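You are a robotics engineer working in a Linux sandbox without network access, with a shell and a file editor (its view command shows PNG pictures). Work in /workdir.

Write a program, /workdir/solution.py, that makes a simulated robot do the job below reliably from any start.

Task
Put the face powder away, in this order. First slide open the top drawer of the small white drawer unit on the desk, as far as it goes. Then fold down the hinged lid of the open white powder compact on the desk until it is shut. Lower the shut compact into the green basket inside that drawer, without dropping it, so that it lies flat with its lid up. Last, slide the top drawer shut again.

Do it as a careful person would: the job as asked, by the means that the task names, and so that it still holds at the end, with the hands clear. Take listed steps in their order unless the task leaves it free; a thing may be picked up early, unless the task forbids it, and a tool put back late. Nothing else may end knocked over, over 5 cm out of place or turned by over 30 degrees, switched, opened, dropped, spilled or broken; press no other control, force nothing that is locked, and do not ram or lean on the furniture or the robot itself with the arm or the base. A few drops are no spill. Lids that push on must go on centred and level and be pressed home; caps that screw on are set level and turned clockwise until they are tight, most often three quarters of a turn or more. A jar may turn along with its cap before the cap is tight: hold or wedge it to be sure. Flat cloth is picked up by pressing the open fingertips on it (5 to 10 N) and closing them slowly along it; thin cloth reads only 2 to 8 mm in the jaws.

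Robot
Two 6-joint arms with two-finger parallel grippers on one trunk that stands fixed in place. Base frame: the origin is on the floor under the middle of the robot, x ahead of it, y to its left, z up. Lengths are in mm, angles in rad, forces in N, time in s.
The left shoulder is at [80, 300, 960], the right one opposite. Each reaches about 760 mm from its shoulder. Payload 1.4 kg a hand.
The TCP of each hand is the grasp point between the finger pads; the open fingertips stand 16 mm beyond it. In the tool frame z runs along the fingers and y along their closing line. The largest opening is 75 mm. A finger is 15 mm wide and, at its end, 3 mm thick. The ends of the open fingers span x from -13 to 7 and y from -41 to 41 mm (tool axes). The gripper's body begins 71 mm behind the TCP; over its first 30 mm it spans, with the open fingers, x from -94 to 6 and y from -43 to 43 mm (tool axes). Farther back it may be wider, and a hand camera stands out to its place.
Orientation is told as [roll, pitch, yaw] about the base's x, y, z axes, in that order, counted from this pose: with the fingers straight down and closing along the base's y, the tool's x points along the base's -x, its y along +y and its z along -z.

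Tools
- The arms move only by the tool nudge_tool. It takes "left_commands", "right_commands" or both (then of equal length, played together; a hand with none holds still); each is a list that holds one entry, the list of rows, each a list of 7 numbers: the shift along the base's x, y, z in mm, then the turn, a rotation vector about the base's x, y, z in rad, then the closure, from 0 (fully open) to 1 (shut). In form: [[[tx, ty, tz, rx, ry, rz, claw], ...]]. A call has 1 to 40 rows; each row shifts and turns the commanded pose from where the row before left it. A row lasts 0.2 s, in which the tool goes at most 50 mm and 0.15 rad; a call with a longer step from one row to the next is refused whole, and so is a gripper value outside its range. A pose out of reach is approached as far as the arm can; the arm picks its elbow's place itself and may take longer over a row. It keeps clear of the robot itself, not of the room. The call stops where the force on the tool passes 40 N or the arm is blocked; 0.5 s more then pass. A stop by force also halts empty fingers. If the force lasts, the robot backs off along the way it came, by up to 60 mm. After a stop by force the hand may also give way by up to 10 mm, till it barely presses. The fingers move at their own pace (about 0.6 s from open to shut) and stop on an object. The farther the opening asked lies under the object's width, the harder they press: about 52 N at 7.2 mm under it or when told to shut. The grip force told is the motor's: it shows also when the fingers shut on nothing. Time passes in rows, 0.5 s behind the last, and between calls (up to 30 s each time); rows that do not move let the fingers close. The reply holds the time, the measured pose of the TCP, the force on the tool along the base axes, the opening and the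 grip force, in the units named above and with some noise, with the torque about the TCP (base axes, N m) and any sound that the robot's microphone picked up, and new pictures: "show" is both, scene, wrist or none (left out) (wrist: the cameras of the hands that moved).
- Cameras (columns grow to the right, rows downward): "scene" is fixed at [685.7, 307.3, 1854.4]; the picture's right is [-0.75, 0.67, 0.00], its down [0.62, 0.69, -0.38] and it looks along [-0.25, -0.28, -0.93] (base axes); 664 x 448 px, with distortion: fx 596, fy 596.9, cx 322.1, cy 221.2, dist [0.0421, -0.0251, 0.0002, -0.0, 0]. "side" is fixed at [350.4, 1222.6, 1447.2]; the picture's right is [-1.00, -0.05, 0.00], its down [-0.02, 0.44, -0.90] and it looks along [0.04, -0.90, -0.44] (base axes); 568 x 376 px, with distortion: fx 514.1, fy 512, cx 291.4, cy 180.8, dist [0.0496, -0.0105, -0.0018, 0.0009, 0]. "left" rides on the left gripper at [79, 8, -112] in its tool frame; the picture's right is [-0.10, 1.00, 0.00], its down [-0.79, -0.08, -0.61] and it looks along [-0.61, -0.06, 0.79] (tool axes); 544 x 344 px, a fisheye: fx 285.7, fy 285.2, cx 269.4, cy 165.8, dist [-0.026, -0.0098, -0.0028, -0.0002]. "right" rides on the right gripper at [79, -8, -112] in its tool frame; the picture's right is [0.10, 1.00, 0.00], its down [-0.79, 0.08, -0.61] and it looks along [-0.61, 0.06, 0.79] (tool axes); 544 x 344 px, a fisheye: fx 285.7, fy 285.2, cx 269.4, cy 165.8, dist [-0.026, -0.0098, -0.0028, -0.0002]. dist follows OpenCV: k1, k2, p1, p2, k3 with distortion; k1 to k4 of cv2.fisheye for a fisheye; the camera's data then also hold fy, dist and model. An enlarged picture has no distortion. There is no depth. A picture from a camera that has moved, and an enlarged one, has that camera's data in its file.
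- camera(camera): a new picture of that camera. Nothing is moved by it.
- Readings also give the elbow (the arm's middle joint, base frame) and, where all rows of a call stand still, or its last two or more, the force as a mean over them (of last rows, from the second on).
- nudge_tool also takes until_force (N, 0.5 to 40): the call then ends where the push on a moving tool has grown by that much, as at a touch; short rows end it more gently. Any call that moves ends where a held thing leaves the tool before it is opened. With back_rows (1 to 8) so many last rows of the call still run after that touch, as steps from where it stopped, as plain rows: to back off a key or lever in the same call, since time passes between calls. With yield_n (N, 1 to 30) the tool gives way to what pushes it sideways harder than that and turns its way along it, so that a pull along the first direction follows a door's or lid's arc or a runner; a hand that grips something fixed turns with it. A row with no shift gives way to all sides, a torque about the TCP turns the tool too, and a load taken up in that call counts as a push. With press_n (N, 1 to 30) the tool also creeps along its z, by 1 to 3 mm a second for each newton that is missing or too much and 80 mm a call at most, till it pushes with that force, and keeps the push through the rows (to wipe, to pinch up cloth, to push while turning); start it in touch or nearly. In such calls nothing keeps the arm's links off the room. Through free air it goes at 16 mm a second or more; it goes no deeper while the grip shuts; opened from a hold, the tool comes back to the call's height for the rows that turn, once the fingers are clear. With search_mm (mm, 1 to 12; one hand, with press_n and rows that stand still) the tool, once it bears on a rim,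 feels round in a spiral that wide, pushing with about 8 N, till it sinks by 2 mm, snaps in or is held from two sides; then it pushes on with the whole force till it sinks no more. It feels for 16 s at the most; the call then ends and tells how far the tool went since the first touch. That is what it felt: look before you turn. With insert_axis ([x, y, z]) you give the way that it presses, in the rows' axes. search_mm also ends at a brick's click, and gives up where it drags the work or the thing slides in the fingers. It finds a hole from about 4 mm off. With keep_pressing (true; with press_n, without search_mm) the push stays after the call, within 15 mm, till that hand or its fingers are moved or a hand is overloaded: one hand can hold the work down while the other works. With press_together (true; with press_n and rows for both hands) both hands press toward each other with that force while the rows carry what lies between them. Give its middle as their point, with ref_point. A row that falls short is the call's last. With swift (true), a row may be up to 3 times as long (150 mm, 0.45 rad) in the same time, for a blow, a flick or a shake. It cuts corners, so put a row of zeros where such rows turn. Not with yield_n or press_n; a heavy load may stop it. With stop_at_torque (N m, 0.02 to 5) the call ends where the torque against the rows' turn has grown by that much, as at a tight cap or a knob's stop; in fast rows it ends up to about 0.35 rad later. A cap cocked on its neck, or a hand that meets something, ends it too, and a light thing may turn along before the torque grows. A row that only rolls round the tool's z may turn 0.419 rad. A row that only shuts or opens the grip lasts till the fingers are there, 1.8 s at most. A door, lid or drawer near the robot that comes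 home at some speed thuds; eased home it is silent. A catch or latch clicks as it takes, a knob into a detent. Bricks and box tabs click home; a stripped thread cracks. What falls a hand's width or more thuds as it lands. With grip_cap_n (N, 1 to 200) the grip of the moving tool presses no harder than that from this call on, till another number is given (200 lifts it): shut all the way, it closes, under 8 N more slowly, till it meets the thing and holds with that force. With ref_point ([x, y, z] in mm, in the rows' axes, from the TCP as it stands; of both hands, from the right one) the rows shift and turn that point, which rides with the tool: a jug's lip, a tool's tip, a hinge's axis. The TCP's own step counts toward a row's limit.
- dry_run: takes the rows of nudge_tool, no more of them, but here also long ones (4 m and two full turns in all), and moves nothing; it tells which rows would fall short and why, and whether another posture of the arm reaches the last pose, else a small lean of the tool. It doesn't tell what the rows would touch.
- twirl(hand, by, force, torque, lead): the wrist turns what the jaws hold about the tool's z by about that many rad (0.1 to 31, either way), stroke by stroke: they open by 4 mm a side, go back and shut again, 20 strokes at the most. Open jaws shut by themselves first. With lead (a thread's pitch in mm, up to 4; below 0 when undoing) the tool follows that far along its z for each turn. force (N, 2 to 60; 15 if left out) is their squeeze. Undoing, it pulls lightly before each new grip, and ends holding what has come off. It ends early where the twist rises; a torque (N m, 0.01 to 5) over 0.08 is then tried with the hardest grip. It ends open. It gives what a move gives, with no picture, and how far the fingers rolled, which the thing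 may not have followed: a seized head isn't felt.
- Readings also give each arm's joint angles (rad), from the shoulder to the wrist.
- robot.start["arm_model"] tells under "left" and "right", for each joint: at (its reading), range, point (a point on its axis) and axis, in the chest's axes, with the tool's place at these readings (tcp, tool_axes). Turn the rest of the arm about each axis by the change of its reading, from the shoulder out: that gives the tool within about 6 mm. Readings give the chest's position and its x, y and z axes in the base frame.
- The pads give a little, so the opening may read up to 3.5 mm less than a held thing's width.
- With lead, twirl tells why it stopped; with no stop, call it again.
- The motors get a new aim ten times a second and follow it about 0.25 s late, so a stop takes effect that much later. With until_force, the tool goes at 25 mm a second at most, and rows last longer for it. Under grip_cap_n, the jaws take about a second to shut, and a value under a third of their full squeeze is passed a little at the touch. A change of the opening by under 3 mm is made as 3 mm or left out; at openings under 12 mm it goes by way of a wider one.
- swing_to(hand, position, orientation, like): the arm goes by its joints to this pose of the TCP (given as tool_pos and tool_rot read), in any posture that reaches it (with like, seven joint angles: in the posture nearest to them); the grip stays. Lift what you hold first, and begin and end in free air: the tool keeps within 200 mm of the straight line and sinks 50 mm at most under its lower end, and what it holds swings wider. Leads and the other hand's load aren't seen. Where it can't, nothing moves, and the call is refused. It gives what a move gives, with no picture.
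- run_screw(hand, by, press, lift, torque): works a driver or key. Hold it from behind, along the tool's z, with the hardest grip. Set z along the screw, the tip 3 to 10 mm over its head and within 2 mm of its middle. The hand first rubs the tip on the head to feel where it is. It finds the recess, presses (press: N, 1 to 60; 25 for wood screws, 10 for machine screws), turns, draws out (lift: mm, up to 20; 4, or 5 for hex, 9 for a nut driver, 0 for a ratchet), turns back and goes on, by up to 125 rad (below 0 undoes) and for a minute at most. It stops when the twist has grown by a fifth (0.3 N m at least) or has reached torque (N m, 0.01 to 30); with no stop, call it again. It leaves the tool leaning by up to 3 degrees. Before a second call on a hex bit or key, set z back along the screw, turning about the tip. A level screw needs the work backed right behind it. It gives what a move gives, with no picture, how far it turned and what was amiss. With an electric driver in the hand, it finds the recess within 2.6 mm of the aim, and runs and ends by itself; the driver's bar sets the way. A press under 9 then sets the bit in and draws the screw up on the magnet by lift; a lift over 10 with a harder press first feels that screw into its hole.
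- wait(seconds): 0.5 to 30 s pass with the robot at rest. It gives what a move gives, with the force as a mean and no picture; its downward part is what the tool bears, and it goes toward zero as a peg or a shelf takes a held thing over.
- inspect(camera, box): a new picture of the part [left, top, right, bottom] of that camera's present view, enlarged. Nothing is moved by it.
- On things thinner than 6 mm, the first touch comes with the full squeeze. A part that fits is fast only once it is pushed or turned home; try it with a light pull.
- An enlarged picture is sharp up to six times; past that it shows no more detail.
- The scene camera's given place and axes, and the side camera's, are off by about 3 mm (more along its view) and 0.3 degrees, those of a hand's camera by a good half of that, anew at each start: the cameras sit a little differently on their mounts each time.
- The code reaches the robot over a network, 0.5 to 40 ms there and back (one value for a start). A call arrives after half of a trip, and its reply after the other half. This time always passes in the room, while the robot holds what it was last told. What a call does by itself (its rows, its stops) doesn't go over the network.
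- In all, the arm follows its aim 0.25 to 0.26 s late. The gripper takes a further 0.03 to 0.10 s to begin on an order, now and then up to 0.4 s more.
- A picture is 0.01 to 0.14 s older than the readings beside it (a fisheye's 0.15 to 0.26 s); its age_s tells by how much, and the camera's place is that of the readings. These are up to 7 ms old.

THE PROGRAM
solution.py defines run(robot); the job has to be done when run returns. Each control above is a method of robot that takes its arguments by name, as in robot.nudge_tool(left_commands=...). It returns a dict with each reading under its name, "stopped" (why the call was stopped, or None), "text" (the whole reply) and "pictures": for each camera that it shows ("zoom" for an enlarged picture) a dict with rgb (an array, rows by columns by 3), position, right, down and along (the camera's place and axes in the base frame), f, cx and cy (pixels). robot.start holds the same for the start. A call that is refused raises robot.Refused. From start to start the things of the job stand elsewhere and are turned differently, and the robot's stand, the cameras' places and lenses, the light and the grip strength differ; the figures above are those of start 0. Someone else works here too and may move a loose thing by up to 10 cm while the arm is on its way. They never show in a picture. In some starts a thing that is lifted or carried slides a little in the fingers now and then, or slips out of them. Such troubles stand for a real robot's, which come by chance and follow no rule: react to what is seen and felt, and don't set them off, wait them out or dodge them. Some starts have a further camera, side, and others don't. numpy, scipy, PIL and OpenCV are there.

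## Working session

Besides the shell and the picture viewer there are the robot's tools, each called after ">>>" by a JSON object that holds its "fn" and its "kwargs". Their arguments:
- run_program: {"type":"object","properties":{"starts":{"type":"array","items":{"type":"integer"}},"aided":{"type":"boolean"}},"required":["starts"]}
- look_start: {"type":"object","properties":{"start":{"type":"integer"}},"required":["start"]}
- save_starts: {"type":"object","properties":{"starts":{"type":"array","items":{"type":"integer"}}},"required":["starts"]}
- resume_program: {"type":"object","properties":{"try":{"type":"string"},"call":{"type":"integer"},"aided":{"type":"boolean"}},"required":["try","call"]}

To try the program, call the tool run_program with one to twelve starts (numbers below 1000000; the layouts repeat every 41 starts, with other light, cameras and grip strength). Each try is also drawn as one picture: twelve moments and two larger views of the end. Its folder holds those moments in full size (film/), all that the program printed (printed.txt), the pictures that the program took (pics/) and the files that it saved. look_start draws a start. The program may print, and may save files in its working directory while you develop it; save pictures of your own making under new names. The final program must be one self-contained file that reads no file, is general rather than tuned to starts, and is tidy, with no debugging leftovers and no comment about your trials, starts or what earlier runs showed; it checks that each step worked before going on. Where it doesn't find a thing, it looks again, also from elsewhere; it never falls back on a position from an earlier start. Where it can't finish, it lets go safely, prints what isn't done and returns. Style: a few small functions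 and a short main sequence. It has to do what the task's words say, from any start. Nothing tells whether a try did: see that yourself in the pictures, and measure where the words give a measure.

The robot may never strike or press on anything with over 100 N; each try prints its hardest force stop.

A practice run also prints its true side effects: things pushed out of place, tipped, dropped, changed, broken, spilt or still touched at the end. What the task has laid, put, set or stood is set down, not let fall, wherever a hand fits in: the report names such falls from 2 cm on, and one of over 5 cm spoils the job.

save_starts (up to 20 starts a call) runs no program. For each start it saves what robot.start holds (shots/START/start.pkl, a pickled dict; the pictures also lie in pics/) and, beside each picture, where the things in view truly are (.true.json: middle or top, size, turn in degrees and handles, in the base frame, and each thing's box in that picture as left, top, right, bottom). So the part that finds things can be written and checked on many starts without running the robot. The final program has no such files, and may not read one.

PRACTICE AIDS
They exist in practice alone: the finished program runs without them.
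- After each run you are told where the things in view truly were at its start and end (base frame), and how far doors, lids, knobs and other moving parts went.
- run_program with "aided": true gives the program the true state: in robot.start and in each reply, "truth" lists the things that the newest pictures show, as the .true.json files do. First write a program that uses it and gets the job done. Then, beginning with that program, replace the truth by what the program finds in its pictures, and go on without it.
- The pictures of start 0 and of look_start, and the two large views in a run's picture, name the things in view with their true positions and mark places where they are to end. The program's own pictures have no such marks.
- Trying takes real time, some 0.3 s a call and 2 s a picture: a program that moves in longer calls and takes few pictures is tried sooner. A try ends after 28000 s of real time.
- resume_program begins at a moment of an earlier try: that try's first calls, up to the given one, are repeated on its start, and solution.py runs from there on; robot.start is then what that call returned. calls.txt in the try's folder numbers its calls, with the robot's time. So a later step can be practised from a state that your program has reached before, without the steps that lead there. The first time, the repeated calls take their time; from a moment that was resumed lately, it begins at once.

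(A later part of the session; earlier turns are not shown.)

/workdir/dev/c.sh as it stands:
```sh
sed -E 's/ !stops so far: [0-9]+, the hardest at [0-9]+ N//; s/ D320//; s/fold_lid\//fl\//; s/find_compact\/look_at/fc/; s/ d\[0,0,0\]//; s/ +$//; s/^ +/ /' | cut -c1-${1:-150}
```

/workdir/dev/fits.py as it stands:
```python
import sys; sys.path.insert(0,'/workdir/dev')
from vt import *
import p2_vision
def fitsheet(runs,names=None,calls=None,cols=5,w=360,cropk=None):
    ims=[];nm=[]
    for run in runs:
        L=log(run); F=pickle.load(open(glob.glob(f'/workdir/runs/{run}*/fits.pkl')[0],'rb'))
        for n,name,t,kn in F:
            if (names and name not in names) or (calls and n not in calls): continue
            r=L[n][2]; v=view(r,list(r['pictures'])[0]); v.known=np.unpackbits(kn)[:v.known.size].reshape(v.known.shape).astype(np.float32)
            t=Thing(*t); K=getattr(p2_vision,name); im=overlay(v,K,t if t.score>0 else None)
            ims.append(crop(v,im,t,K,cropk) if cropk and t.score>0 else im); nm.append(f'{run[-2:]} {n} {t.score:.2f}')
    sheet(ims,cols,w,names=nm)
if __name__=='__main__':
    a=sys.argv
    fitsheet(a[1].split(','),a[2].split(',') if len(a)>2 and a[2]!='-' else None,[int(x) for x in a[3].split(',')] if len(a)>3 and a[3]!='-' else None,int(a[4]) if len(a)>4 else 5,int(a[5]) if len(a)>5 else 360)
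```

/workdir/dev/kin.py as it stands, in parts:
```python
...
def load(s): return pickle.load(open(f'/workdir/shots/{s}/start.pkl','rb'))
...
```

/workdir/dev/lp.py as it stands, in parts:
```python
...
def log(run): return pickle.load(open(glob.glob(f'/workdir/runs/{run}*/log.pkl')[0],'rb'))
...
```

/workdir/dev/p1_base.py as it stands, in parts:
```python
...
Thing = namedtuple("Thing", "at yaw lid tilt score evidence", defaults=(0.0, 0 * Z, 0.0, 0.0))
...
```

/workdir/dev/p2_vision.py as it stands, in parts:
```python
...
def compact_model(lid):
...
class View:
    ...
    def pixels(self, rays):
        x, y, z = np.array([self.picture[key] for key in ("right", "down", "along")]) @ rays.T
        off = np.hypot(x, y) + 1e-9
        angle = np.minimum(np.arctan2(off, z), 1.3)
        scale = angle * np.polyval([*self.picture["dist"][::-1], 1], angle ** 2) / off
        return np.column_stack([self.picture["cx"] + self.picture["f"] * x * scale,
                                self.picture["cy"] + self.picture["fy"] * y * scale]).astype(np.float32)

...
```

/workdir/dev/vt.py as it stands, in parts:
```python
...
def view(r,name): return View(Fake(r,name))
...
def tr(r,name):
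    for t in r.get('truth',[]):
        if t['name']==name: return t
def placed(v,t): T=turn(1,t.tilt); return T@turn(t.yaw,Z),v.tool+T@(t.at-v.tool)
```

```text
    travel(hand, *plan_descent(hand, at, yaw, lean)[0], drawer, pace=25)
    ~~~~~~^^^^^^^^^^^^^^^^^^^^^^^^^^^^^^^^^^^^^^^^^^^^^^^^^^^^^^^^^^^^^^
  File "solution.py", line 421, in travel
    for pose in routes[cheapest(np.array(lengths) / 20, np.array(spaces))]:
                       ~~~~~~~~^^^^^^^^^^^^^^^^^^^^^^^^^^^^^^^^^^^^^^^^^^
  File "solution.py", line 398, in cheapest
    raise Failed("the arm has no room to work there")
<run_path>.Failed: the arm has no room to work there

During handling of the above exception, another exception occurred:

Traceback (most recent call last):
  File "solution.py", line 892, in run
    try: _run(robot)
         ~~~~^^^^^^^
  File "solution.py", line 884, in run
    let_go(hand, drawer)
    ~~~~~~^^^^^^^^^^^^^^
  File "solution.py", line 858, in let_go
    travel(hand, at + 50 * Z, axes, drawer)
    ~~~~~~^^^^^^^^^^^^^^^^^^^^^^^^^^^^^^^^^
  File "solution.py", line 421, in travel
    for pose in routes[cheapest(np.array(lengths) / 20, np.array(spaces))]:
                       ~~~~~~~~^^^^^^^^^^^^^^^^^^^^^^^^^^^^^^^^^^^^^^^^^^
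  File "solution.py", line 398, in cheapest
    raise Failed("the arm has no room to work there")
<run_path>.Failed: the arm has no room to work there

start 27: the program ran to its end; ended at 265 s after 168 calls; force stops 1, the hardest at 40 N; side effects: none; picture: runs/016_start27/film.png
truly, at the start (base frame, mm): face drawer middle [886.0, -320.0, 939.0], slid to 0.0 (shut 0.0, open 320.0); setting powder compact lid middle [407.0, 266.0, 758.0], turned to 100.0 degrees (shut 0.0, open 125.0); setting powder compact middle [394.0, 231.0, 724.0], turned -21.0 degrees; green basket middle [777.0, -261.0, 948.0], turned -45.0 degrees; pink-cased rose lipstick cap middle [505.0, -85.0, 760.0], turned -141.0 degrees; navy-cased mocha lipstick cap middle [551.0, -128.0, 740.0], turned -152.0 degrees; champagne-cased red lipstick middle [642.0, -210.0, 772.0], turned -144.0 degrees; navy-cased mocha lipstick middle [536.0, -98.0, 740.0], turned -152.0 degrees; pink-cased rose lipstick middle [485.0, -60.0, 752.0], turned -141.0 degrees; clear-capped coral lipstick cap middle [623.0, -172.0, 756.0], turned 49.0 degrees; clear-capped coral lipstick bullet middle [623.0, -172.0, 757.0], slid to 33.0 (shut -1.0, open 34.0); lilac-cased currant lipstick middle [641.0, -212.0, 752.0], turned -136.0 degrees; clear-capped coral lipstick sleeve middle [637.0, -184.0, 759.0], turned to 810.0 degrees (shut 0.0, open 810.0); champagne-cased red lipstick cap middle [665.0, -240.0, 771.0], turned -144.0 degrees; clear-capped coral lipstick middle [650.0, -195.0, 761.0], turned 49.0 degrees; nude liquid lipstick cap middle [519.0, -39.0, 755.0], turned 162.0 degrees
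truly, at the end (base frame, mm): face drawer middle [886.0, -320.0, 939.0], slid to -0.0 (shut 0.0, open 320.0); setting powder compact lid middle [786.0, -278.0, 932.0], turned to -0.0 degrees (shut 0.0, open 125.0); setting powder compact middle [786.0, -278.0, 926.0], turned -42.0 degrees; green basket middle [777.0, -261.0, 948.0], turned -45.0 degrees; mulberry lip cream middle [722.0, -60.0, 783.0], turned -138.0 degrees; gold-cased chestnut lipstick middle [685.0, -91.0, 757.0], turned -138.0 degrees; lip balm tube cap middle [620.0, -32.0, 763.0], turned -142.0 degrees; gold-capped cinnamon lipstick middle [710.0, -65.0, 757.0], turned -141.0 degrees; coral lip gloss middle [718.0, -103.0, 757.0], turned -141.0 degrees; mauve-cased crimson lipstick middle [650.0, -143.0, 758.0], turned -137.0 degrees; pale pink lip gloss cap middle [633.0, 3.0, 759.0], turned -141.0 degrees; black-cased berry liquid lipstick middle [682.0, -144.0, 756.0], turned -139.0 degrees; lip drawer middle [659.0, -94.0, 747.0], slid to 320.0 (shut 0.0, open 320.0); mulberry lip cream cap middle [735.0, -75.0, 778.0], turned -138.0 degrees; gold-cased chestnut lipstick cap middle [712.0, -122.0, 757.0], turned -138.0 degrees; rust lip liner cap middle [599.0, -83.0, 754.0], turned -111.0 degrees
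truly, parts that move: face drawer slides from 0 (shut) to 320 (open) mm: 0 at the start, 0 to 320 on the way, -0 at the end; setting powder compact lid turns from 0 (shut) to 125 (open) degrees: 100 at the start, -0 to 100 on the way, -0 at the end; clear-capped coral lipstick bullet slides from -1 (shut) to 34 (open) mm: 33 at the start, 33 to 33 on the way, 33 at the end; clear-capped coral lipstick sleeve turns from 0 (shut) to 810 (open) degrees: 810 at the start, 810 to 810 on the way, 810 at the end; clear-capped dusky pink lipstick sleeve turns from 0 (shut) to 540 (open) degrees: 270 at the start, 270 to 270 on the way, 270 at the end; clear-capped dusky pink lipstick bullet slides from -1 (shut) to 23 (open) mm: 11 at the start, 11 to 11 on the way, 11 at the end; green eyeshadow palette lid turns from 0 (shut) to 125 (open) degrees: -0 at the start, -0 to -0 on the way, -0 at the end; lip drawer slides from 0 (shut) to 320 (open) mm: 320 at the start, 320 to 320 on the way, 320 at the end

start 28: the program ran to its end; ended at 237 s after 139 calls; force stops 0; side effects: none; picture: runs/016_start28/film.png
truly, at the start (base frame, mm): face drawer middle [815.0, -320.0, 939.0], slid to 0.0 (shut 0.0, open 320.0); setting powder compact lid middle [312.0, 266.0, 758.0], turned to 100.0 degrees (shut 0.0, open 125.0); setting powder compact middle [331.0, 298.0, 724.0], turned 150.0 degrees; green basket middle [719.0, -275.0, 948.0], turned -35.0 degrees; champagne-cased red lipstick middle [571.0, -210.0, 772.0], turned -144.0 degrees; lilac-cased currant lipstick middle [570.0, -212.0, 752.0], turned -136.0 degrees; champagne-cased red lipstick cap middle [594.0, -240.0, 771.0], turned -144.0 degrees; clear-capped coral lipstick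 cap middle [552.0, -172.0, 756.0], turned 49.0 degrees; clear-capped coral lipstick bullet middle [552.0, -172.0, 757.0], slid to 33.0 (shut -1.0, open 34.0); navy-cased mocha lipstick cap middle [480.0, -128.0, 740.0], turned -152.0 degrees; clear-capped coral lipstick sleeve middle [567.0, -184.0, 759.0], turned to 810.0 degrees (shut 0.0, open 810.0); clear-capped coral lipstick middle [580.0, -195.0, 761.0], turned 49.0 degrees; lilac-cased currant lipstick cap middle [596.0, -239.0, 752.0], turned -136.0 degrees; pink-cased rose lipstick cap middle [434.0, -85.0, 760.0], turned -141.0 degrees; navy-cased mocha lipstick middle [465.0, -98.0, 740.0], turned -152.0 degrees; red liquid lipstick middle [590.0, -181.0, 754.0], turned -137.0 degrees
truly, at the end (base frame, mm): face drawer middle [815.0, -320.0, 939.0], slid to -0.0 (shut 0.0, open 320.0); setting powder compact lid middle [781.0, -256.0, 932.0], turned to -0.0 degrees (shut 0.0, open 125.0); setting powder compact middle [781.0, -256.0, 926.0], turned 141.0 degrees; green basket middle [777.0, -275.0, 948.0], turned -36.0 degrees; mulberry lip cream middle [651.0, -60.0, 783.0], turned -138.0 degrees; gold-cased chestnut lipstick middle [614.0, -91.0, 757.0], turned -138.0 degrees; coral lip gloss middle [647.0, -103.0, 757.0], turned -141.0 degrees; mauve-cased crimson lipstick middle [579.0, -143.0, 758.0], turned -137.0 degrees; lip balm tube cap middle [550.0, -32.0, 763.0], turned -142.0 degrees; black-cased berry liquid lipstick middle [612.0, -144.0, 756.0], turned -139.0 degrees; gold-capped cinnamon lipstick middle [639.0, -65.0, 757.0], turned -141.0 degrees; mulberry lip cream cap middle [664.0, -75.0, 778.0], turned -138.0 degrees; gold-cased chestnut lipstick cap middle [641.0, -122.0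, 757.0], turned -138.0 degrees; lip drawer middle [589.0, -94.0, 747.0], slid to 320.0 (shut 0.0, open 320.0); pale pink lip gloss cap middle [562.0, 3.0, 759.0], turned -141.0 degrees; rust lip liner cap middle [529.0, -83.0, 754.0], turned -111.0 degrees
truly, parts that move: face drawer slides from 0 (shut) to 320 (open) mm: 0 at the start, 0 to 320 on the way, -0 at the end; setting powder compact lid turns from 0 (shut) to 125 (open) degrees: 100 at the start, 0 to 100 on the way, -0 at the end; clear-capped coral lipstick bullet slides from -1 (shut) to 34 (open) mm: 33 at the start, 33 to 33 on the way, 33 at the end; clear-capped coral lipstick sleeve turns from 0 (shut) to 810 (open) degrees: 810 at the start, 810 to 810 on the way, 810 at the end; clear-capped dusky pink lipstick sleeve turns from 0 (shut) to 540 (open) degrees: 270 at the start, 270 to 270 on the way, 270 at the end; clear-capped dusky pink lipstick bullet slides from -1 (shut) to 23 (open) mm: 11 at the start, 11 to 11 on the way, 11 at the end; lip drawer slides from 0 (shut) to 320 (open) mm: 320 at the start, 320 to 320 on the way, 320 at the end; green eyeshadow palette lid turns from 0 (shut) to 125 (open) degrees: -0 at the start, -0 to -0 on the way, -0 at the end

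start 29: the program ran to its end; ended at 267 s after 165 calls; force stops 0; side effects: none; picture: runs/016_start29/film.png
truly, at the start (base frame, mm): face drawer middle [886.0, -320.0, 939.0], slid to 0.0 (shut 0.0, open 320.0); setting powder compact lid middle [451.0, 294.0, 758.0], turned to 100.0 degrees (shut 0.0, open 125.0); setting powder compact middle [436.0, 260.0, 724.0], turned -24.0 degrees; green basket middle [826.0, -287.0, 948.0], turned 48.0 degrees; pink-cased rose lipstick cap middle [505.0, -85.0, 760.0], turned -141.0 degrees; navy-cased mocha lipstick cap middle [551.0, -128.0, 740.0], turned -152.0 degrees; champagne-cased red lipstick middle [642.0, -210.0, 772.0], turned -144.0 degrees; navy-cased mocha lipstick middle [536.0, -98.0, 740.0], turned -152.0 degrees; pink-cased rose lipstick middle [485.0, -60.0, 752.0], turned -141.0 degrees; clear-capped coral lipstick bullet middle [623.0, -172.0, 757.0], slid to 33.0 (shut -1.0, open 34.0); lilac-cased currant lipstick middle [641.0, -212.0, 752.0], turned -136.0 degrees; clear-capped coral lipstick sleeve middle [637.0, -184.0, 759.0], turned to 810.0 degrees (shut 0.0, open 810.0); champagne-cased red lipstick cap middle [665.0, -240.0, 771.0], turned -144.0 degrees; clear-capped coral lipstick middle [650.0, -195.0, 761.0], turned 49.0 degrees; nude liquid lipstick cap middle [519.0, -39.0, 755.0], turned 162.0 degrees; nudes basket middle [540.0, -71.0, 756.0], turned -134.0 degrees
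truly, at the end (base frame, mm): face drawer middle [886.0, -320.0, 939.0], slid to -0.0 (shut 0.0, open 320.0); setting powder compact lid middle [818.0, -275.0, 932.0], turned to -0.0 degrees (shut 0.0, open 125.0); setting powder compact middle [818.0, -275.0, 926.0], turned -30.0 degrees; green basket middle [824.0, -286.0, 948.0], turned 53.0 degrees; mulberry lip cream middle [722.0, -60.0, 783.0], turned -138.0 degrees; gold-cased chestnut lipstick middle [685.0, -91.0, 757.0], turned -138.0 degrees; mauve-cased crimson lipstick middle [650.0, -143.0, 758.0], turned -137.0 degrees; coral lip gloss middle [718.0, -103.0, 757.0], turned -141.0 degrees; lip balm tube cap middle [620.0, -32.0, 763.0], turned -142.0 degrees; black-cased berry liquid lipstick middle [682.0, -144.0, 756.0], turned -139.0 degrees; gold-capped cinnamon lipstick middle [710.0, -65.0, 757.0], turned -141.0 degrees; mulberry lip cream cap middle [735.0, -75.0, 778.0], turned -138.0 degrees; gold-cased chestnut lipstick cap middle [712.0, -122.0, 757.0], turned -138.0 degrees; lip drawer middle [659.0, -94.0, 747.0], slid to 320.0 (shut 0.0, open 320.0); pale pink lip gloss cap middle [633.0, 3.0, 759.0], turned -141.0 degrees; black-cased brown lip cream middle [730.0, -55.0, 757.0], turned -134.0 degrees
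truly, parts that move: face drawer slides from 0 (shut) to 320 (open) mm: 0 at the start, 0 to 320 on the way, -0 at the end; setting powder compact lid turns from 0 (shut) to 125 (open) degrees: 100 at the start, -0 to 100 on the way, -0 at the end; clear-capped coral lipstick bullet slides from -1 (shut) to 34 (open) mm: 33 at the start, 33 to 33 on the way, 33 at the end; clear-capped coral lipstick sleeve turns from 0 (shut) to 810 (open) degrees: 810 at the start, 810 to 810 on the way, 810 at the end; clear-capped dusky pink lipstick sleeve turns from 0 (shut) to 540 (open) degrees: 270 at the start, 270 to 270 on the way, 270 at the end; clear-capped dusky pink lipstick bullet slides from -1 (shut) to 23 (open) mm: 11 at the start, 11 to 11 on the way, 11 at the end; lip drawer slides from 0 (shut) to 320 (open) mm: 320 at the start, 320 to 320 on the way, 320 at the end; clear-capped taupe lipstick sleeve turns from 0 (shut) to 540 (open) degrees: 0 at the start, 0 to 0 on the way, 0 at the end
```

```bash
cd /workdir && python3 dev/sm.py 016 | sed -E 's/B\[-22[0-9], 22[0-9], -?[01]\] between [^|]*\| //' | cut -c1-420; echo; sed -n '38,80p' runs/016_start19/trace.txt | sh dev/c.sh 130
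```

```text
== 016_start18 
  pinches 1 presses 1 picks 1 looks 5 minscore 0.88
  sB[608,61,915]y47 s0.93 e1786 | fB[604,73,912]y45 s0.95 e424 | !124 lay_down/lower !left hand out of reach, approached as far as the arm can: row 3 (row  | sC[600,73,904]y51L-7 s0.90 e377
== 016_start19 Not done: shut the compact, lay it in the basket, shut the drawer (the compact was not found)
  pinches 0 presses 0 picks 0 looks 6 minscore 9
  sB[555,-5,942]y145 s0.86 e872
== 016_start20 
  pinches 1 presses 1 picks 1 looks 5 minscore 0.92
  sB[577,27,946]y110 s0.91 e1593 | fB[612,19,974]y112 s0.73 e550 | sB[575,37,944]y111 s0.93 e1281 | fB[597,47,979]y144 s0.60 e244 | sC[564,19,933]y118L10 s0.88 e366 | sC[565,23,936]y119L8 s0.88 e358 | !149 shut_drawer/slide !heard: thud 
== 016_start21 
  pinches 1 presses 1 picks 1 looks 5 minscore 0.95
  sB[520,9,926]y142 s0.93 e1362 | fB[526,5,924]y142 s0.95 e1445 | sC[539,15,928]y143L-56 s0.81 e306
== 016_start22 
  pinches 1 presses 1 picks 1 looks 3 minscore 0.94
  sB[482,34,929]y142 s0.93 e1182 | fB[494,34,920]y141 s0.93 e407 | sC[506,19,919]y47L-17 s0.89 e344
== 016_start23 
  pinches 1 presses 2 picks 1 looks 6 minscore 0.27
  sB[624,74,921]y118 s0.92 e1466 | fB[620,62,918]y119 s0.85 e207 | sB[624,73,922]y119 s0.92 e1411 | fB[621,66,919]y120 s0.85 e201 | !142 lay_down/lower !left hand out of reach, approached as far as the arm can: row 3 (row  | sC[629,55,916]y131L-1 s0.94 e438 | !170 shut_drawer/slide !heard: thud 
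== 016_start24 
  pinches 1 presses 1 picks 1 looks 4 minscore 0.87
  sB[501,21,932]y52 s0.89 e993 | fB[503,33,925]y52 s0.95 e533 | sC[514,17,923]y148L-4 s0.88 e341
== 016_start25 
  pinches 1 presses 1 picks 1 looks 4 minscore 0.86
  sB[535,6,926]y147 s0.87 e873 | fB[549,-3,927]y148 s0.94 e371 | sC[555,-10,921]y143L1 s0.90 e382
== 016_start26 Not done: lay it in the basket, shut the drawer (the arm has no room to work there)
Traceback (most recent call last):
  File "solution.py", line 877, in run
    stow(left, compact, basket, drawer)
  
== 016_start27 
  pinches 1 presses 2 picks 1 looks 6 minscore 0.32
  sB[548,-38,930]y134 s0.86 e824 | fB[555,-49,927]y135 s0.86 e248 | sB[551,-22,933]y134 s0.88 e1092 | fB[557,-45,928]y135 s0.90 e336 | sC[562,-72,923]y-133L0 s0.87 e320 | !165 shut_drawer/slide !stopped in row 8 (right hand): the force on the tool passed its limit
== 016_start28 
  pinches 1 presses 1 picks 1 looks 4 minscore 0.94
  B[-168, 227, -1] between 6 open_drawer/find_handle and 39 find_basket/look_at | sB[543,-52,928]y147 s0.89 e1175 | fB[550,-49,928]y147 s0.95 e1320 | !109 lay_down/lower !left hand out of reach, approached as far as the arm can: row 3 (row  | sC[549,-41,924]y53L-14 s0.88 e339
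== 016_start29 
  pinches 1 presses 2 picks 1 looks 6 minscore 0.7
  sB[591,-68,927]y47 s0.92 e1223 | fB[596,-59,922]y50 s0.92 e415 | sC[600,-52,924]y-120L-3 s0.91 e394

 36 open_drawer/slide t71 d[-3,4,0] p[481,139,973] F[10,-13,3] g9
 37 open_drawer/slide t73 d[47,-47,0] p[485,134,972] F[1,5,0] g9
 38 open_drawer/slide t74 p[484,138,971] F[1,0,0] g50
 39 open_drawer t75 d[-38,34,1] p[446,173,970] F[0,-2,2] g50
 40 open_drawer t78 d[0,-1,113] p[441,174,1088] F[-8,-11,-5] g50
 41 open_drawer t81 d[-121,-534,-54] p[324,-362,1026] F[0,1,0] g50
 42 look_at/travel t85 d[290,-426,125] p[577,55,1131] F[-10,5,-6] g75
 43 find_basket/look_at t86 p[578,55,1131] F[-6,2,-4] g75   C[483,227,724] y57 t0 L100 B[567,13] y-35
 = search BASKET [555,-5,942] y145 L-0 tilt[ 4.3 -3.7] s0.86 e872
 44 look_at/travel t90 d[-131,203,-201] p[450,255,926] F[4,-1,2] g75
 45 fc t90 p[450,255,926] F[3,0,1] g75   C[483,227,724] y57 t0 L100 B[567,13] y-35
 = search COMPACT [453,225,729] y-125 L42 tilt[ -4.1 -10.4] s0.58 e69
 46 look_at/travel t94 d[-46,-33,3] p[404,225,929] F[6,1,0] g75
 47 fc t95 p[404,225,928] F[4,0,1] g75   C[483,227,724] y57 t0 L100 B[567,13] y-35
 = search COMPACT [441,214,702] y-123 L42 tilt[ -0.8 -14.6] s0.52 e48
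 48 look_at/travel t99 d[138,146,1] p[539,366,934] F[-7,-3,-1] g75
 49 fc t100 p[539,366,934] F[-5,-2,-1] g75   C[483,227,724] y57 t0 L100 B[567,13] y-35
 = search COMPACT [599,302,706] y-134 L-14 tilt[5.  0.8] s0.65 e93
 50 look_at/travel t103 d[-116,32,-4] p[423,402,925] F[6,3,0] g75
 51 fc t104 p[423,401,925] F[4,2,0] g75   C[483,227,724] y57 t0 L100 B[567,13] y-35
 = search COMPACT [406,498,712] y-16 L-4 tilt[-3.2 -1.8] s0.60 e45
 52 look_at/travel t108 d[91,-165,11] p[510,235,937] F[-5,0,0] g75
 53 fc t109 p[511,235,938] F[-4,0,0] g75   C[483,227,724] y57 t0 L100 B[567,13] y-35
 = search COMPACT [489,188,725] y-34 L55 tilt[10.7 -4.1] s0.64 e104
 54 look_at/travel t113 d[-160,-106,-1] p[358,131,939] F[3,0,0] g75
 55 fc t114 p[358,130,939] F[3,2,0] g75   C[483,227,724] y57 t0 L100 B[567,13] y-35
 = search COMPACT [544,257,713] y-158 L-19 tilt[-14.9   2. ] s0.63 e69
```

```bash
cd /workdir && grep -A45 -m1 'pick_up/holds' runs/016_start26/trace.txt | sh dev/c.sh 130; sed -n '1,42p' runs/016_start26/trace.txt | grep -E 'slide|UNIT|BASKET' | tail -8 | sh dev/c.sh 130;  python3 dev/fits.py 016_start19 COMPACT - 4 420
```

```text
105 pick_up/holds t172 p[390,227,737] F[-5,0,8] g59   C[392,222,724] y-142 t0 L-0 B[551,-35] y-45
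 = follow COMPACT [397,218,717] y-144 L2 tilt[ 3.8 -2.5] s0.98 e413
106 pick_up t174 d[0,0,55] p[380,228,779] F[0,0,-4] g59
107 hover/travel t176 d[37,-4,271] p[419,224,1055] F[2,0,1] g59
108 hover/travel t179 d[86,-218,-37] p[508,8,1019] F[-10,6,-6] g59
109 lay_down/hover t180 p[508,8,1020] F[-5,4,-4] g59   C[513,3,1003] y-129 t3 L0 B[551,-35] y-45
 = follow BASKET [558,-49,924] y130 L0 tilt[ 1.2 -1.4] s0.87 e226
110 look_at/travel t183 d[-8,25,87] p[502,28,1097] F[5,-5,2] g59
111 look_at/travel t184 d[46,-47,9] p[547,-16,1111] F[-8,9,-6] g59
112 find_basket/look_at t185 p[547,-17,1111] F[-4,4,-3] g59   C[558,-16,1094] y-165 t68 L0 B[551,-35] y-45
 = search BASKET [561,-20,901] y131 L0 tilt[-7.2 -5.5] s0.84 e948
113 hover/travel t189 d[-49,50,0] p[498,31,1105] F[10,-7,7] g59
114 hover/travel t191 d[18,-17,-98] p[514,17,1014] F[1,-1,2] g59
115 lay_down/hover t191 p[514,17,1014] F[-1,0,-1] g59   C[518,10,998] y-127 t4 L0 B[551,-35] y-45
 = follow BASKET [563,-48,923] y131 L0 tilt[ 0.2 -1.4] s0.91 e226
116 lay_down/lower t194 d[35,-33,-30] p[550,-12,986] F[-12,9,-5] g59
117 lay_down/lower t194 d[-1,-4,-2] p[550,-18,976] F[12,-7,4] g59
118 lay_down/lower t195 d[-1,2,-18] p[549,-18,970] F[-11,9,-5] g59
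119 lay_down/lower t196 d[0,2,-12] p[548,-18,958] F[8,-4,3] g59
120 lay_down/lower t198 d[1,1,-21] p[551,-17,945] F[6,-2,4] g59
121 lay_down/lower t198 d[-2,1,-8] p[550,-17,944] F[-5,3,2] g59
122 lay_down/lower t200 d[-1,1,-25] p[556,-17,942] F[-11,7,6] g59
123 lay_down/lower t201 d[-7,1,-23] p[557,-20,940] F[-10,6,9] g59
124 lay_down/lower t202 d[11,-3,61] p[560,-20,941] F[-3,2,8] g59  !left hand out of reach, approached as far as the arm can: row 2
125 lay_down/lower t203 d[-11,4,18] p[558,-19,943] F[8,-4,8] g59
126 lay_down/lower t204 d[0,0,26] p[550,-18,946] F[12,-7,2] g59
127 lay_down/lower t206 d[-33,30,22] p[528,-6,975] F[10,-8,3] g59
 28 open_drawer/slide t55 d[-3,4,0] p[497,75,962] F[6,-9,2] g9
 29 open_drawer/slide t57 d[-3,4,0] p[497,76,962] F[6,-10,2] g9
 30 open_drawer/slide t59 d[-3,4,0] p[497,76,963] F[8,-8,2] g9
 31 open_drawer/slide t62 d[-3,4,0] p[497,77,963] F[10,-9,3] g9
 32 open_drawer/slide t64 d[-3,4,0] p[496,77,963] F[10,-11,2] g9
 33 open_drawer/slide t66 d[-3,4,0] p[496,78,963] F[11,-11,2] g9
 34 open_drawer/slide t68 d[37,-38,0] p[499,73,963] F[1,4,0] g9
 35 open_drawer/slide t68 p[497,80,955] F[1,1,0] g50
```

View /tmp/m.png

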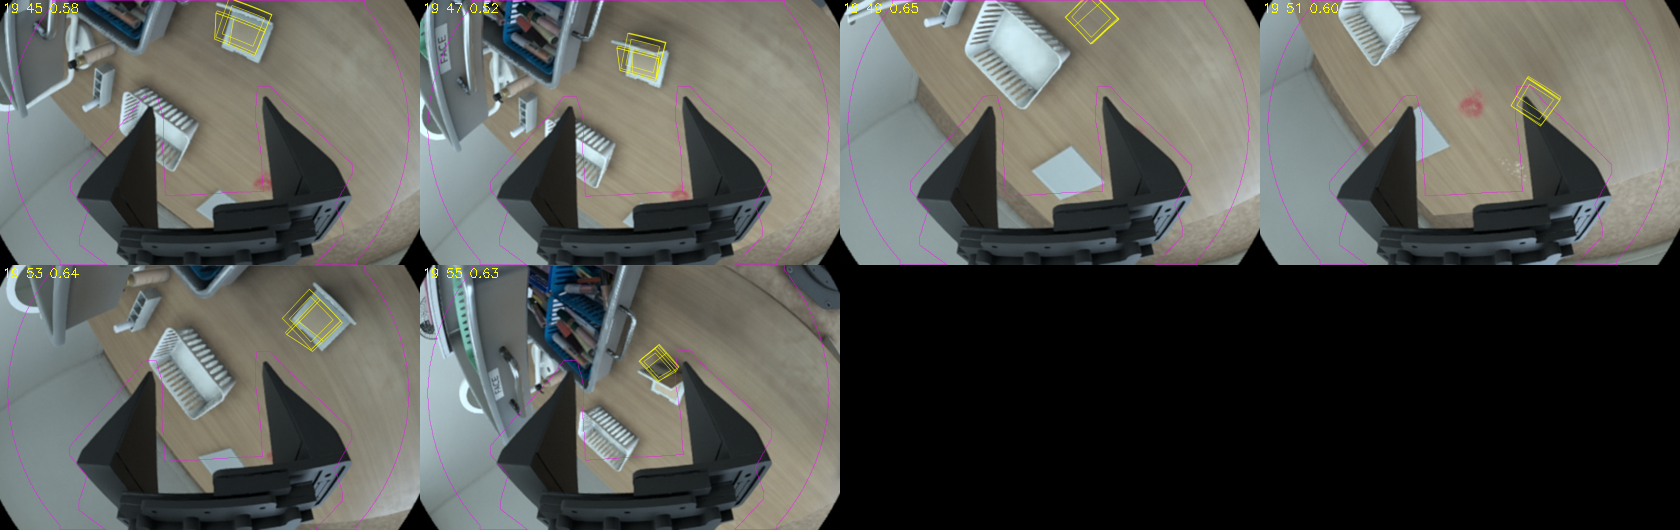

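```bash
cd /workdir && cat dev/vt.py dev/lp.py; cat /tmp/c.py
```

```text
import sys,time; sys.path.insert(0,'/workdir/dev')
from lp import *
from p2_vision import *
np.set_printoptions(precision=1,suppress=True,linewidth=170)
class Fake(Hand):
    level=None
    def __init__(s,r,name): s.name=name; s.heard=''; s.r=r; s.read(r)
    def nudge(s,*a,**k): return s.r
def view(r,name): return View(Fake(r,name))
def overlay(v,kind,t,pic=None,col=(0,255,255),first=1):
    im=np.ascontiguousarray(v.picture['rgb'][...,::-1]) if pic is None else pic
    if pic is None:
        im=cv2.resize(im,None,fx=2,fy=2,interpolation=cv2.INTER_CUBIC)
        c,_=cv2.findContours(cv2.resize(v.known,None,fx=2,fy=2).astype(np.uint8),cv2.RETR_LIST,cv2.CHAIN_APPROX_SIMPLE); cv2.drawContours(im,c,-1,(255,0,255),1)
    if t is None: return im
    axes,at=placed(v,t)
    for faces,sh in kind.model(t.lid)[first:]:
        for q in faces@axes.T+at-v.eye:
            if np.cross(q[1]-q[0],q[2]-q[1])@q[0]>0: continue
            P=np.vstack([np.linspace(q[i],q[(i+1)%4],8) for i in range(4)])
            cv2.polylines(im,[((v.pixels(P)*2+0.5)*16).astype(np.int32)],True,col,1,cv2.LINE_AA,4)
    return im
def crop(v,im,t,kind,k=1.0):
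    axes,at=placed(v,t); at=at+axes@kind.middle
    c=v.pixels((at-v.eye)[None])[0]*2; h=int(k*kind.radius/norm(at-v.eye)*570)
    return cv2.getRectSubPix(im,(2*h,2*h),(float(c[0]),float(c[1])))
def tiltof(t): return np.degrees(t.tilt[:2])
def tr(r,name):
    for t in r.get('truth',[]):
        if t['name']==name: return t
def placed(v,t): T=turn(1,t.tilt); return T@turn(t.yaw,Z),v.tool+T@(t.at-v.tool)
import pickle,glob,numpy as np,cv2,sys
sys.path.insert(0,'/workdir')
def log(run): return pickle.load(open(glob.glob(f'/workdir/runs/{run}*/log.pkl')[0],'rb'))
def shots(run,hand=None):
    out=[]
    for i,(t,k,r) in enumerate(log(run)):
        if i==0: continue
        for c,p in (r.get('pictures') or {}).items():
            if hand in(None,c): out.append((i,t,c,p,r))
    return out
def sheet(ims,cols,w=400,out='/tmp/m.png',names=None):
    ims=[cv2.resize(np.ascontiguousarray(i),(w,int(w*ims[0].shape[0]/ims[0].shape[1])),interpolation=cv2.INTER_AREA if i.shape[1]>w else cv2.INTER_LINEAR) for i in ims]
    if names:
        for i,n in zip(ims,names): cv2.putText(i,str(n),(2,12),0,0.42,(0,255,255),1)
    while len(ims)%cols: ims.append(ims[0]*0)
    cv2.imwrite(out,np.vstack([np.hstack(ims[i:i+cols]) for i in range(0,len(ims),cols)]))
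import sys; sys.path.insert(0,'/workdir/dev')
from vt import *
from kin import load,truth
ims=[];names=[]
x,y=grid(np.arange(230,660,70),np.arange(30,530,70)); places=np.c_[x,y,0*x+DESK]
def one(r,c,name):
    v=view(r,'left'); t0=time.time()
    t=v.search(COMPACT,places,np.arange(0,360,20)*DEG,np.array([0,100])*DEG)
    e=t.at-np.array(c['centre'])+[0,0,4]
    print(name,e,round(wrap(t.yaw-(c['yaw']-90)*DEG)/DEG),'lid',round(t.lid/DEG),tiltof(t),round(t.score,2),round(t.evidence),round(time.time()-t0,1))
    ims.append(crop(v,overlay(v,COMPACT,t),t,COMPACT,1.1)); names.append(f'{name} {t.score:.2f}')
for s in range(30): one(load(s),truth(s)['setting powder compact'],s)
for s in (2,3,4,6):
    for j in (4,5):
        r=shots(f'010_start{s}')[j][4]; one(r,tr(r,'setting powder compact'),f'{s}.{j}')
sheet(ims,8,200,names=names)
```

```bash
cd /workdir && cat > /tmp/w.py <<'E'
import sys; sys.path.insert(0,'/workdir/dev')
from vt import *
np.set_printoptions(precision=2)
for d in sorted(glob.glob('/workdir/runs/01[2-6]*')):
    run=d.split('/')[-1]; L=pickle.load(open(d+'/log.pkl','rb')); F=pickle.load(open(d+'/fits.pkl','rb'))
    W=[];G=[];B=[];D=[]
    for n,name,t,kn in F:
        t=Thing(*t)
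        if name!='COMPACT': continue
        r=L[n][2]; v=view(r,'left'); rgb=v.rgb
        cc=lambda p: np.array([p[0]-p[1],p[2]-p[1]])
        G.append(cc(np.median(rgb[295:335,170:370].reshape(-1,3),0)))
        kn=v.known>0; px=rgb[kn]; br=px.sum(1)
        B.append(cc(np.median(px[br>np.percentile(br,98)],0))); D.append(cc(np.median(px,0)))
        if t.score>0.93 and t.lid>1:
            axes,at=placed(v,t); rows,cols=np.indices(kn.shape)
            m=np.zeros(kn.shape,np.uint8); P=np.vstack([f for f,s in compact_model(t.lid)[1:]]).reshape(-1,3)@axes.T+at-v.eye
            cv2.fillConvexPoly(m,cv2.convexHull(v.pixels(P).astype(np.int32)),1); px=rgb[(m>0)&kn]; w=px[:,2]-px[:,0]
            W.append(cc(np.median(px[w>np.percentile(w,70)],0)))
    print(run,'white',np.median(W,0) if W else None,'grip',np.median(G,0),np.std(G,0),'bright',np.median(B,0),np.std(B,0),'desk',np.median(D,0))
E
python3 /tmp/w.py
```

```text
012_start0 white [ 0.   -0.03] grip [ 0.05 -0.05] [0.01 0.02] bright [ 0.03 -0.04] [0.02 0.01] desk [ 0.19 -0.19]
012_start1 white [-0.01 -0.02] grip [ 0.02 -0.03] [0.03 0.02] bright [nan nan] [nan nan] desk [ 0.15 -0.19]
012_start2 white [ 0.04 -0.07] grip [ 0.07 -0.06] [0.01 0.02] bright [ 0.04 -0.05] [0.01 0.01] desk [ 0.2  -0.19]
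012_start3 white [-0.01 -0.05] grip [ 0.04 -0.05] [0.01 0.01] bright [-0.   -0.02] [0.02 0.02] desk [ 0.18 -0.19]
013_start10 white [ 0.02 -0.05] grip [ 0.05 -0.05] [0.01 0.02] bright [ 0.05 -0.07] [0.02 0.02] desk [ 0.18 -0.19]
013_start11 white [ 0.03 -0.08] grip [ 0.06 -0.07] [0.01 0.01] bright [ 0.02 -0.05] [0.01 0.02] desk [ 0.19 -0.23]
013_start4 white [0.01 0.  ] grip [ 0.07 -0.02] [0.02 0.03] bright [ 0.03 -0.01] [0.02 0.02] desk [ 0.19 -0.14]
013_start5 white [ 0.05 -0.1 ] grip [ 0.08 -0.1 ] [0.01 0.01] bright [ 0.06 -0.08] [0.02 0.02] desk [ 0.23 -0.26]
013_start6 white [-0.03  0.02] grip [0.   0.03] [0.03 0.02] bright [-0.01  0.02] [0.01 0.01] desk [ 0.13 -0.12]
013_start7 white [-0.02 -0.01] grip [0. 0.] [0.03 0.02] bright [0. 0.] [0.01 0.01] desk [ 0.12 -0.14]
013_start8 white [-0.03 -0.05] grip [ 0.   -0.05] [0.02 0.02] bright [nan nan] [nan nan] desk [ 0.14 -0.17]
013_start9 white [-0.06 -0.01] grip [-0.04  0.02] [0.01 0.01] bright [-0.04  0.  ] [0.01 0.01] desk [ 0.09 -0.14]
014_start11 white [ 0.04 -0.09] grip [ 0.06 -0.08] [0.01 0.01] bright [ 0.02 -0.04] [0.02 0.02] desk [ 0.19 -0.23]
014_start5 white [ 0.05 -0.1 ] grip [ 0.09 -0.1 ] [0.01 0.01] bright [ 0.06 -0.1 ] [0.02 0.01] desk [ 0.24 -0.27]
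014_start7 white [-0.01 -0.01] grip [0.02 0.  ] [0.03 0.02] bright [0. 0.] [0.01 0.01] desk [ 0.13 -0.14]
014_start8 white [-0.03 -0.06] grip [ 0.   -0.05] [0.04 0.03] bright [ 0.   -0.05] [0.02 0.02] desk [ 0.14 -0.17]
015_start12 white [ 0.01 -0.04] grip [ 0.05 -0.03] [0.02 0.02] bright [ 0.02 -0.03] [0.01 0.01] desk [ 0.2  -0.19]
015_start13 white None grip [-0.03  0.  ] [0.02 0.02] bright [-0.03  0.  ] [0.01 0.  ] desk [ 0.1  -0.13]
015_start14 white [ 0.   -0.03] grip [ 0.08 -0.04] [0.03 0.03] bright [ 0.02 -0.02] [0.01 0.01] desk [ 0.2 -0.2]
015_start15 white [-0.04  0.  ] grip [-0.02  0.02] [0.02 0.01] bright [-0.02  0.01] [0.01 0.01] desk [ 0.12 -0.12]
015_start16 white [ 0.01 -0.03] grip [ 0.06 -0.03] [0.02 0.02] bright [ 0.03 -0.03] [0.02 0.01] desk [ 0.18 -0.17]
015_start17 white [-0.02 -0.03] grip [ 0.02 -0.04] [0.04 0.04] bright [ 0.   -0.03] [0.01 0.01] desk [ 0.15 -0.18]
016_start18 white [-0.03 -0.04] grip [-0.02 -0.02] [0.01 0.01] bright [-0.01 -0.04] [0.01 0.01] desk [ 0.13 -0.19]
016_start19 white None grip [-0.12  0.03] [0.01 0.01] bright [-0.11  0.03] [0. 0.] desk [-0.  -0.1]
016_start20 white [-0.01 -0.06] grip [ 0.03 -0.06] [0.02 0.01] bright [ 0.02 -0.05] [0.02 0.02] desk [ 0.18 -0.21]
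016_start21 white [ 0.01 -0.1 ] grip [ 0.06 -0.11] [0.03 0.02] bright [ 0.04 -0.1 ] [0.01 0.01] desk [ 0.22 -0.27]
016_start22 white [-0.05 -0.02] grip [-0.04  0.  ] [0.05 0.03] bright [-0.03 -0.01] [0.01 0.01] desk [ 0.13 -0.19]
016_start23 white [ 0.02 -0.04] grip [ 0.05 -0.03] [0.02 0.02] bright [ 0.05 -0.05] [0.02 0.01] desk [ 0.18 -0.18]
016_start24 white [ 0.01 -0.09] grip [ 0.04 -0.08] [0.01 0.01] bright [ 0.03 -0.08] [0.01 0.02] desk [ 0.19 -0.23]
016_start25 white [-0.02 -0.01] grip [0.02 0.  ] [0.02 0.02] bright [nan nan] [nan nan] desk [ 0.16 -0.17]
016_start26 white [ 0.05 -0.06] grip [ 0.08 -0.05] [0.01 0.01] bright [ 0.07 -0.06] [0.04 0.02] desk [ 0.21 -0.19]
016_start27 white [-0.01  0.  ] grip [0.03 0.02] [0.01 0.01] bright [0.01 0.  ] [0.03 0.01] desk [ 0.16 -0.14]
016_start28 white [ 0.01 -0.04] grip [ 0.04 -0.04] [0.03 0.01] bright [ 0.02 -0.05] [0.01 0.01] desk [ 0.2  -0.21]
016_start29 white [ 0.01 -0.04] grip [ 0.05 -0.05] [0.02 0.02] bright [ 0.03 -0.04] [0.01 0.01] desk [ 0.18 -0.19]
numpy/_core/fromnumeric.py:3860: RuntimeWarning: Mean of empty slice.
  return _methods._mean(a, axis=axis, dtype=dtype,
numpy/_core/_methods.py:136: RuntimeWarning: invalid value encountered in divide
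  ret = um.true_divide(
```

```bash
cd /workdir && cat > /tmp/z.py <<'E'
import sys; sys.path.insert(0,'/workdir/dev')
from vt import *
for d in sorted(glob.glob('/workdir/runs/01[4-6]*')):
    run=d.split('/')[-1]; L=pickle.load(open(d+'/log.pkl','rb')); F=pickle.load(open(d+'/fits.pkl','rb'))
    low=[i for i,(t,k,r) in enumerate(L) if t=='lay_down/lower']
    if not low: continue
    rel=[i for i in low if L[i][1]['left_commands'][0][0][6]<0.5]; i=rel[0]-1 if rel else low[7]
    r=L[i][2]; c=tr(r,'setting powder compact'); b=tr(r,'green basket'); p=np.array(r['left_tool_pos'])
    pk=[r for t,k,r in L if t=='pick_up/holds'][-1]
    off=np.array(c['centre'])-p if c else None
    print(run[2:],'z',p[2],'Fz',r['left_force'][2],'T',r['left_torque'],'C',c and (c['centre'][2],c['tilt']),'pick',pk['left_tool_pos'][2],
      [(L[n][0][-5:],int(t[0][2]),round(t[4],2)) for n,name,t,kn in F if name=='BASKET'])
E
python3 /tmp/z.py; python3 - <<'E'
import sys; sys.path.insert(0,'/workdir/dev')
from vt import *
L=log('016_start26')
for i in range(115,128):
    r=L[i][2]; c=tr(r,'setting powder compact'); print(i,r['left_tool_pos'],r['left_tool_rot'],r['left_torque'],c and (c['centre'],c['tilt']))
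print(L[124][2].keys()); print([v for k,v in L[124][2].items() if 'reach' in k])
E
```

```text
4_start11 z 937.2 Fz 7.9 T [-0.03, 0.24, -0.06] C (928.0, 3) pick 731.8 [('ok_at', 911, np.float64(0.89)), ('hover', 960, np.float64(0.71)), ('ok_at', 915, np.float64(0.94)), ('hover', 911, np.float64(1.0))]
4_start5 z 949.6 Fz 6.1 T [-0.06, -0.06, 0.03] C (928.0, 3) pick 742.0 [('ok_at', 935, np.float64(0.96)), ('hover', 928, np.float64(0.93))]
4_start7 z 954.2 Fz 3.0 T [-0.12, 0.01, -0.04] C (928.0, 3) pick 744.5 [('ok_at', 939, np.float64(0.87)), ('hover', 933, np.float64(0.69)), ('ok_at', 934, np.float64(0.89)), ('hover', 933, np.float64(0.75))]
4_start8 z 934.4 Fz 6.8 T [0.11, 0.17, 0.0] C (930.0, 6) pick 728.0 [('ok_at', 920, np.float64(0.94)), ('hover', 913, np.float64(0.9))]
5_start12 z 941.0 Fz 2.0 T [0.05, -0.03, -0.03] C (926.0, 0) pick 735.8 [('ok_at', 926, np.float64(0.93)), ('hover', 926, np.float64(0.97))]
5_start13 z 942.8 Fz 3.1 T [-0.15, 0.01, -0.03] C (926.0, 0) pick 736.4 [('ok_at', 934, np.float64(0.89)), ('hover', 926, np.float64(0.9))]
5_start14 z 943.3 Fz 4.9 T [-0.08, 0.05, -0.05] C (928.0, 3) pick 735.6 [('ok_at', 931, np.float64(0.89)), ('hover', 922, np.float64(0.9))]
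5_start15 z 937.6 Fz 7.1 T [0.15, 0.06, 0.09] C (927.0, 2) pick 732.4 [('ok_at', 916, np.float64(0.88)), ('hover', 917, np.float64(0.97))]
5_start16 z 939.2 Fz 7.4 T [0.12, 0.24, -0.06] C (929.0, 5) pick 732.9 [('ok_at', 921, np.float64(0.92)), ('hover', 915, np.float64(0.84))]
5_start17 z 951.6 Fz 2.2 T [0.01, 0.08, 0.01] C (928.0, 4) pick 741.2 [('ok_at', 937, np.float64(0.86)), ('hover', 946, np.float64(0.81)), ('ok_at', 937, np.float64(0.92)), ('hover', 943, np.float64(0.81))]
6_start18 z 934.9 Fz 7.3 T [-0.04, 0.28, -0.05] C (926.0, 1) pick 733.3 [('ok_at', 914, np.float64(0.93)), ('hover', 912, np.float64(0.95))]
6_start20 z 960.2 Fz 4.1 T [-0.03, -0.01, 0.07] C (929.0, 4) pick 744.2 [('ok_at', 946, np.float64(0.91)), ('hover', 973, np.float64(0.73)), ('ok_at', 943, np.float64(0.93)), ('hover', 978, np.float64(0.6))]
6_start21 z 941.8 Fz 5.7 T [0.17, 0.1, 0.0] C (927.0, 1) pick 736.7 [('ok_at', 925, np.float64(0.93)), ('hover', 923, np.float64(0.95))]
6_start22 z 939.6 Fz 5.8 T [0.04, 0.2, -0.01] C (926.0, 1) pick 734.2 [('ok_at', 929, np.float64(0.93)), ('hover', 920, np.float64(0.93))]
6_start23 z 936.7 Fz 4.6 T [0.05, 0.23, -0.03] C (926.0, 1) pick 730.8 [('ok_at', 920, np.float64(0.92)), ('hover', 917, np.float64(0.85)), ('ok_at', 921, np.float64(0.92)), ('hover', 918, np.float64(0.85))]
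6_start24 z 942.3 Fz 4.8 T [-0.03, 0.1, -0.02] C (926.0, 0) pick 736.7 [('ok_at', 932, np.float64(0.89)), ('hover', 925, np.float64(0.95))]
6_start25 z 942.6 Fz 6.6 T [0.01, 0.25, 0.0] C (927.0, 1) pick 736.8 [('ok_at', 926, np.float64(0.87)), ('hover', 926, np.float64(0.94))]
6_start26 z 940.1 Fz 9.2 T [0.32, -0.02, 0.11] C (926.0, 1) pick 737.3 [('ok_at', 912, np.float64(0.88)), ('hover', 924, np.float64(0.87)), ('ok_at', 901, np.float64(0.84)), ('hover', 923, np.float64(0.91))]
6_start27 z 947.4 Fz 5.9 T [0.18, 0.14, 0.07] C (928.0, 3) pick 739.2 [('ok_at', 929, np.float64(0.86)), ('hover', 927, np.float64(0.86)), ('ok_at', 932, np.float64(0.88)), ('hover', 927, np.float64(0.9))]
6_start28 z 946.7 Fz 5.6 T [-0.1, -0.01, -0.03] C (927.0, 2) pick 737.4 [('ok_at', 927, np.float64(0.89)), ('hover', 927, np.float64(0.95))]
6_start29 z 941.9 Fz 5.1 T [0.03, 0.2, 0.0] C (927.0, 1) pick 736.5 [('ok_at', 927, np.float64(0.92)), ('hover', 921, np.float64(0.92))]
115 [513.8, 17.0, 1014.2] [-0.007, -0.611, -0.729] [0.0, 0.03, 0.04] ([518.0, 10.0, 998.0], 4)
116 [549.9, -11.7, 986.3] [0.002, -0.687, -0.744] [-0.01, -0.09, -0.03] ([557.0, -16.0, 970.0], 7)
117 [550.0, -17.7, 976.1] [-0.007, -0.693, -0.742] [0.1, 0.07, 0.07] ([556.0, -23.0, 959.0], 7)
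118 [548.7, -17.8, 970.0] [0.0, -0.655, -0.742] [-0.08, -0.06, -0.03] ([555.0, -22.0, 954.0], 5)
119 [548.2, -17.5, 957.7] [-0.005, -0.627, -0.738] [0.04, 0.12, -0.04] ([554.0, -21.0, 940.0], 4)
120 [550.7, -16.8, 944.8] [0.002, -0.611, -0.747] [0.06, 0.13, 0.0] ([556.0, -21.0, 928.0], 3)
121 [550.5, -17.4, 943.9] [0.007, -0.616, -0.747] [0.11, -0.04, 0.02] ([557.0, -21.0, 928.0], 3)
122 [555.8, -16.9, 941.5] [0.019, -0.604, -0.749] [0.26, 0.1, 0.05] ([562.0, -22.0, 927.0], 2)
123 [557.4, -19.9, 940.1] [0.033, -0.618, -0.759] [0.32, -0.02, 0.11] ([565.0, -23.0, 926.0], 1)
124 [560.2, -20.3, 940.8] [0.029, -0.604, -0.756] [0.22, -0.05, 0.11] ([566.0, -24.0, 926.0], 0)
125 [558.4, -19.4, 942.7] [0.018, -0.632, -0.761] [0.31, -0.02, 0.05] ([565.0, -24.0, 927.0], 2)
126 [550.4, -18.2, 945.8] [-0.019, -0.641, -0.754] [0.31, 0.16, -0.17] ([557.0, -23.0, 929.0], 3)
127 [527.9, -5.9, 974.8] [-0.018, -0.676, -0.769] [0.17, 0.17, -0.39] ([535.0, -15.0, 960.0], 5)
dict_keys(['stopped', 'clock', 'left_tool_pos', 'left_tool_rot', 'left_force', 'left_torque', 'left_finger_gap', 'left_grasp_force', 'left_joint angles', 'left_elbow', 'left hand out of reach, approached as far as the arm can', 'right_tool_pos', 'right_tool_rot', 'right_force', 'right_torque', 'right_finger_gap', 'right_grasp_force', 'right_joint angles', 'right_elbow', "left joints allow a turn about the tool's z of", 'chest position', 'chest axes', 'truth', 'pictures'])
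["row 2 (row 2: the arm can't take that pose from this posture; short by 5.0 mm and 0.0 rad)"]
```

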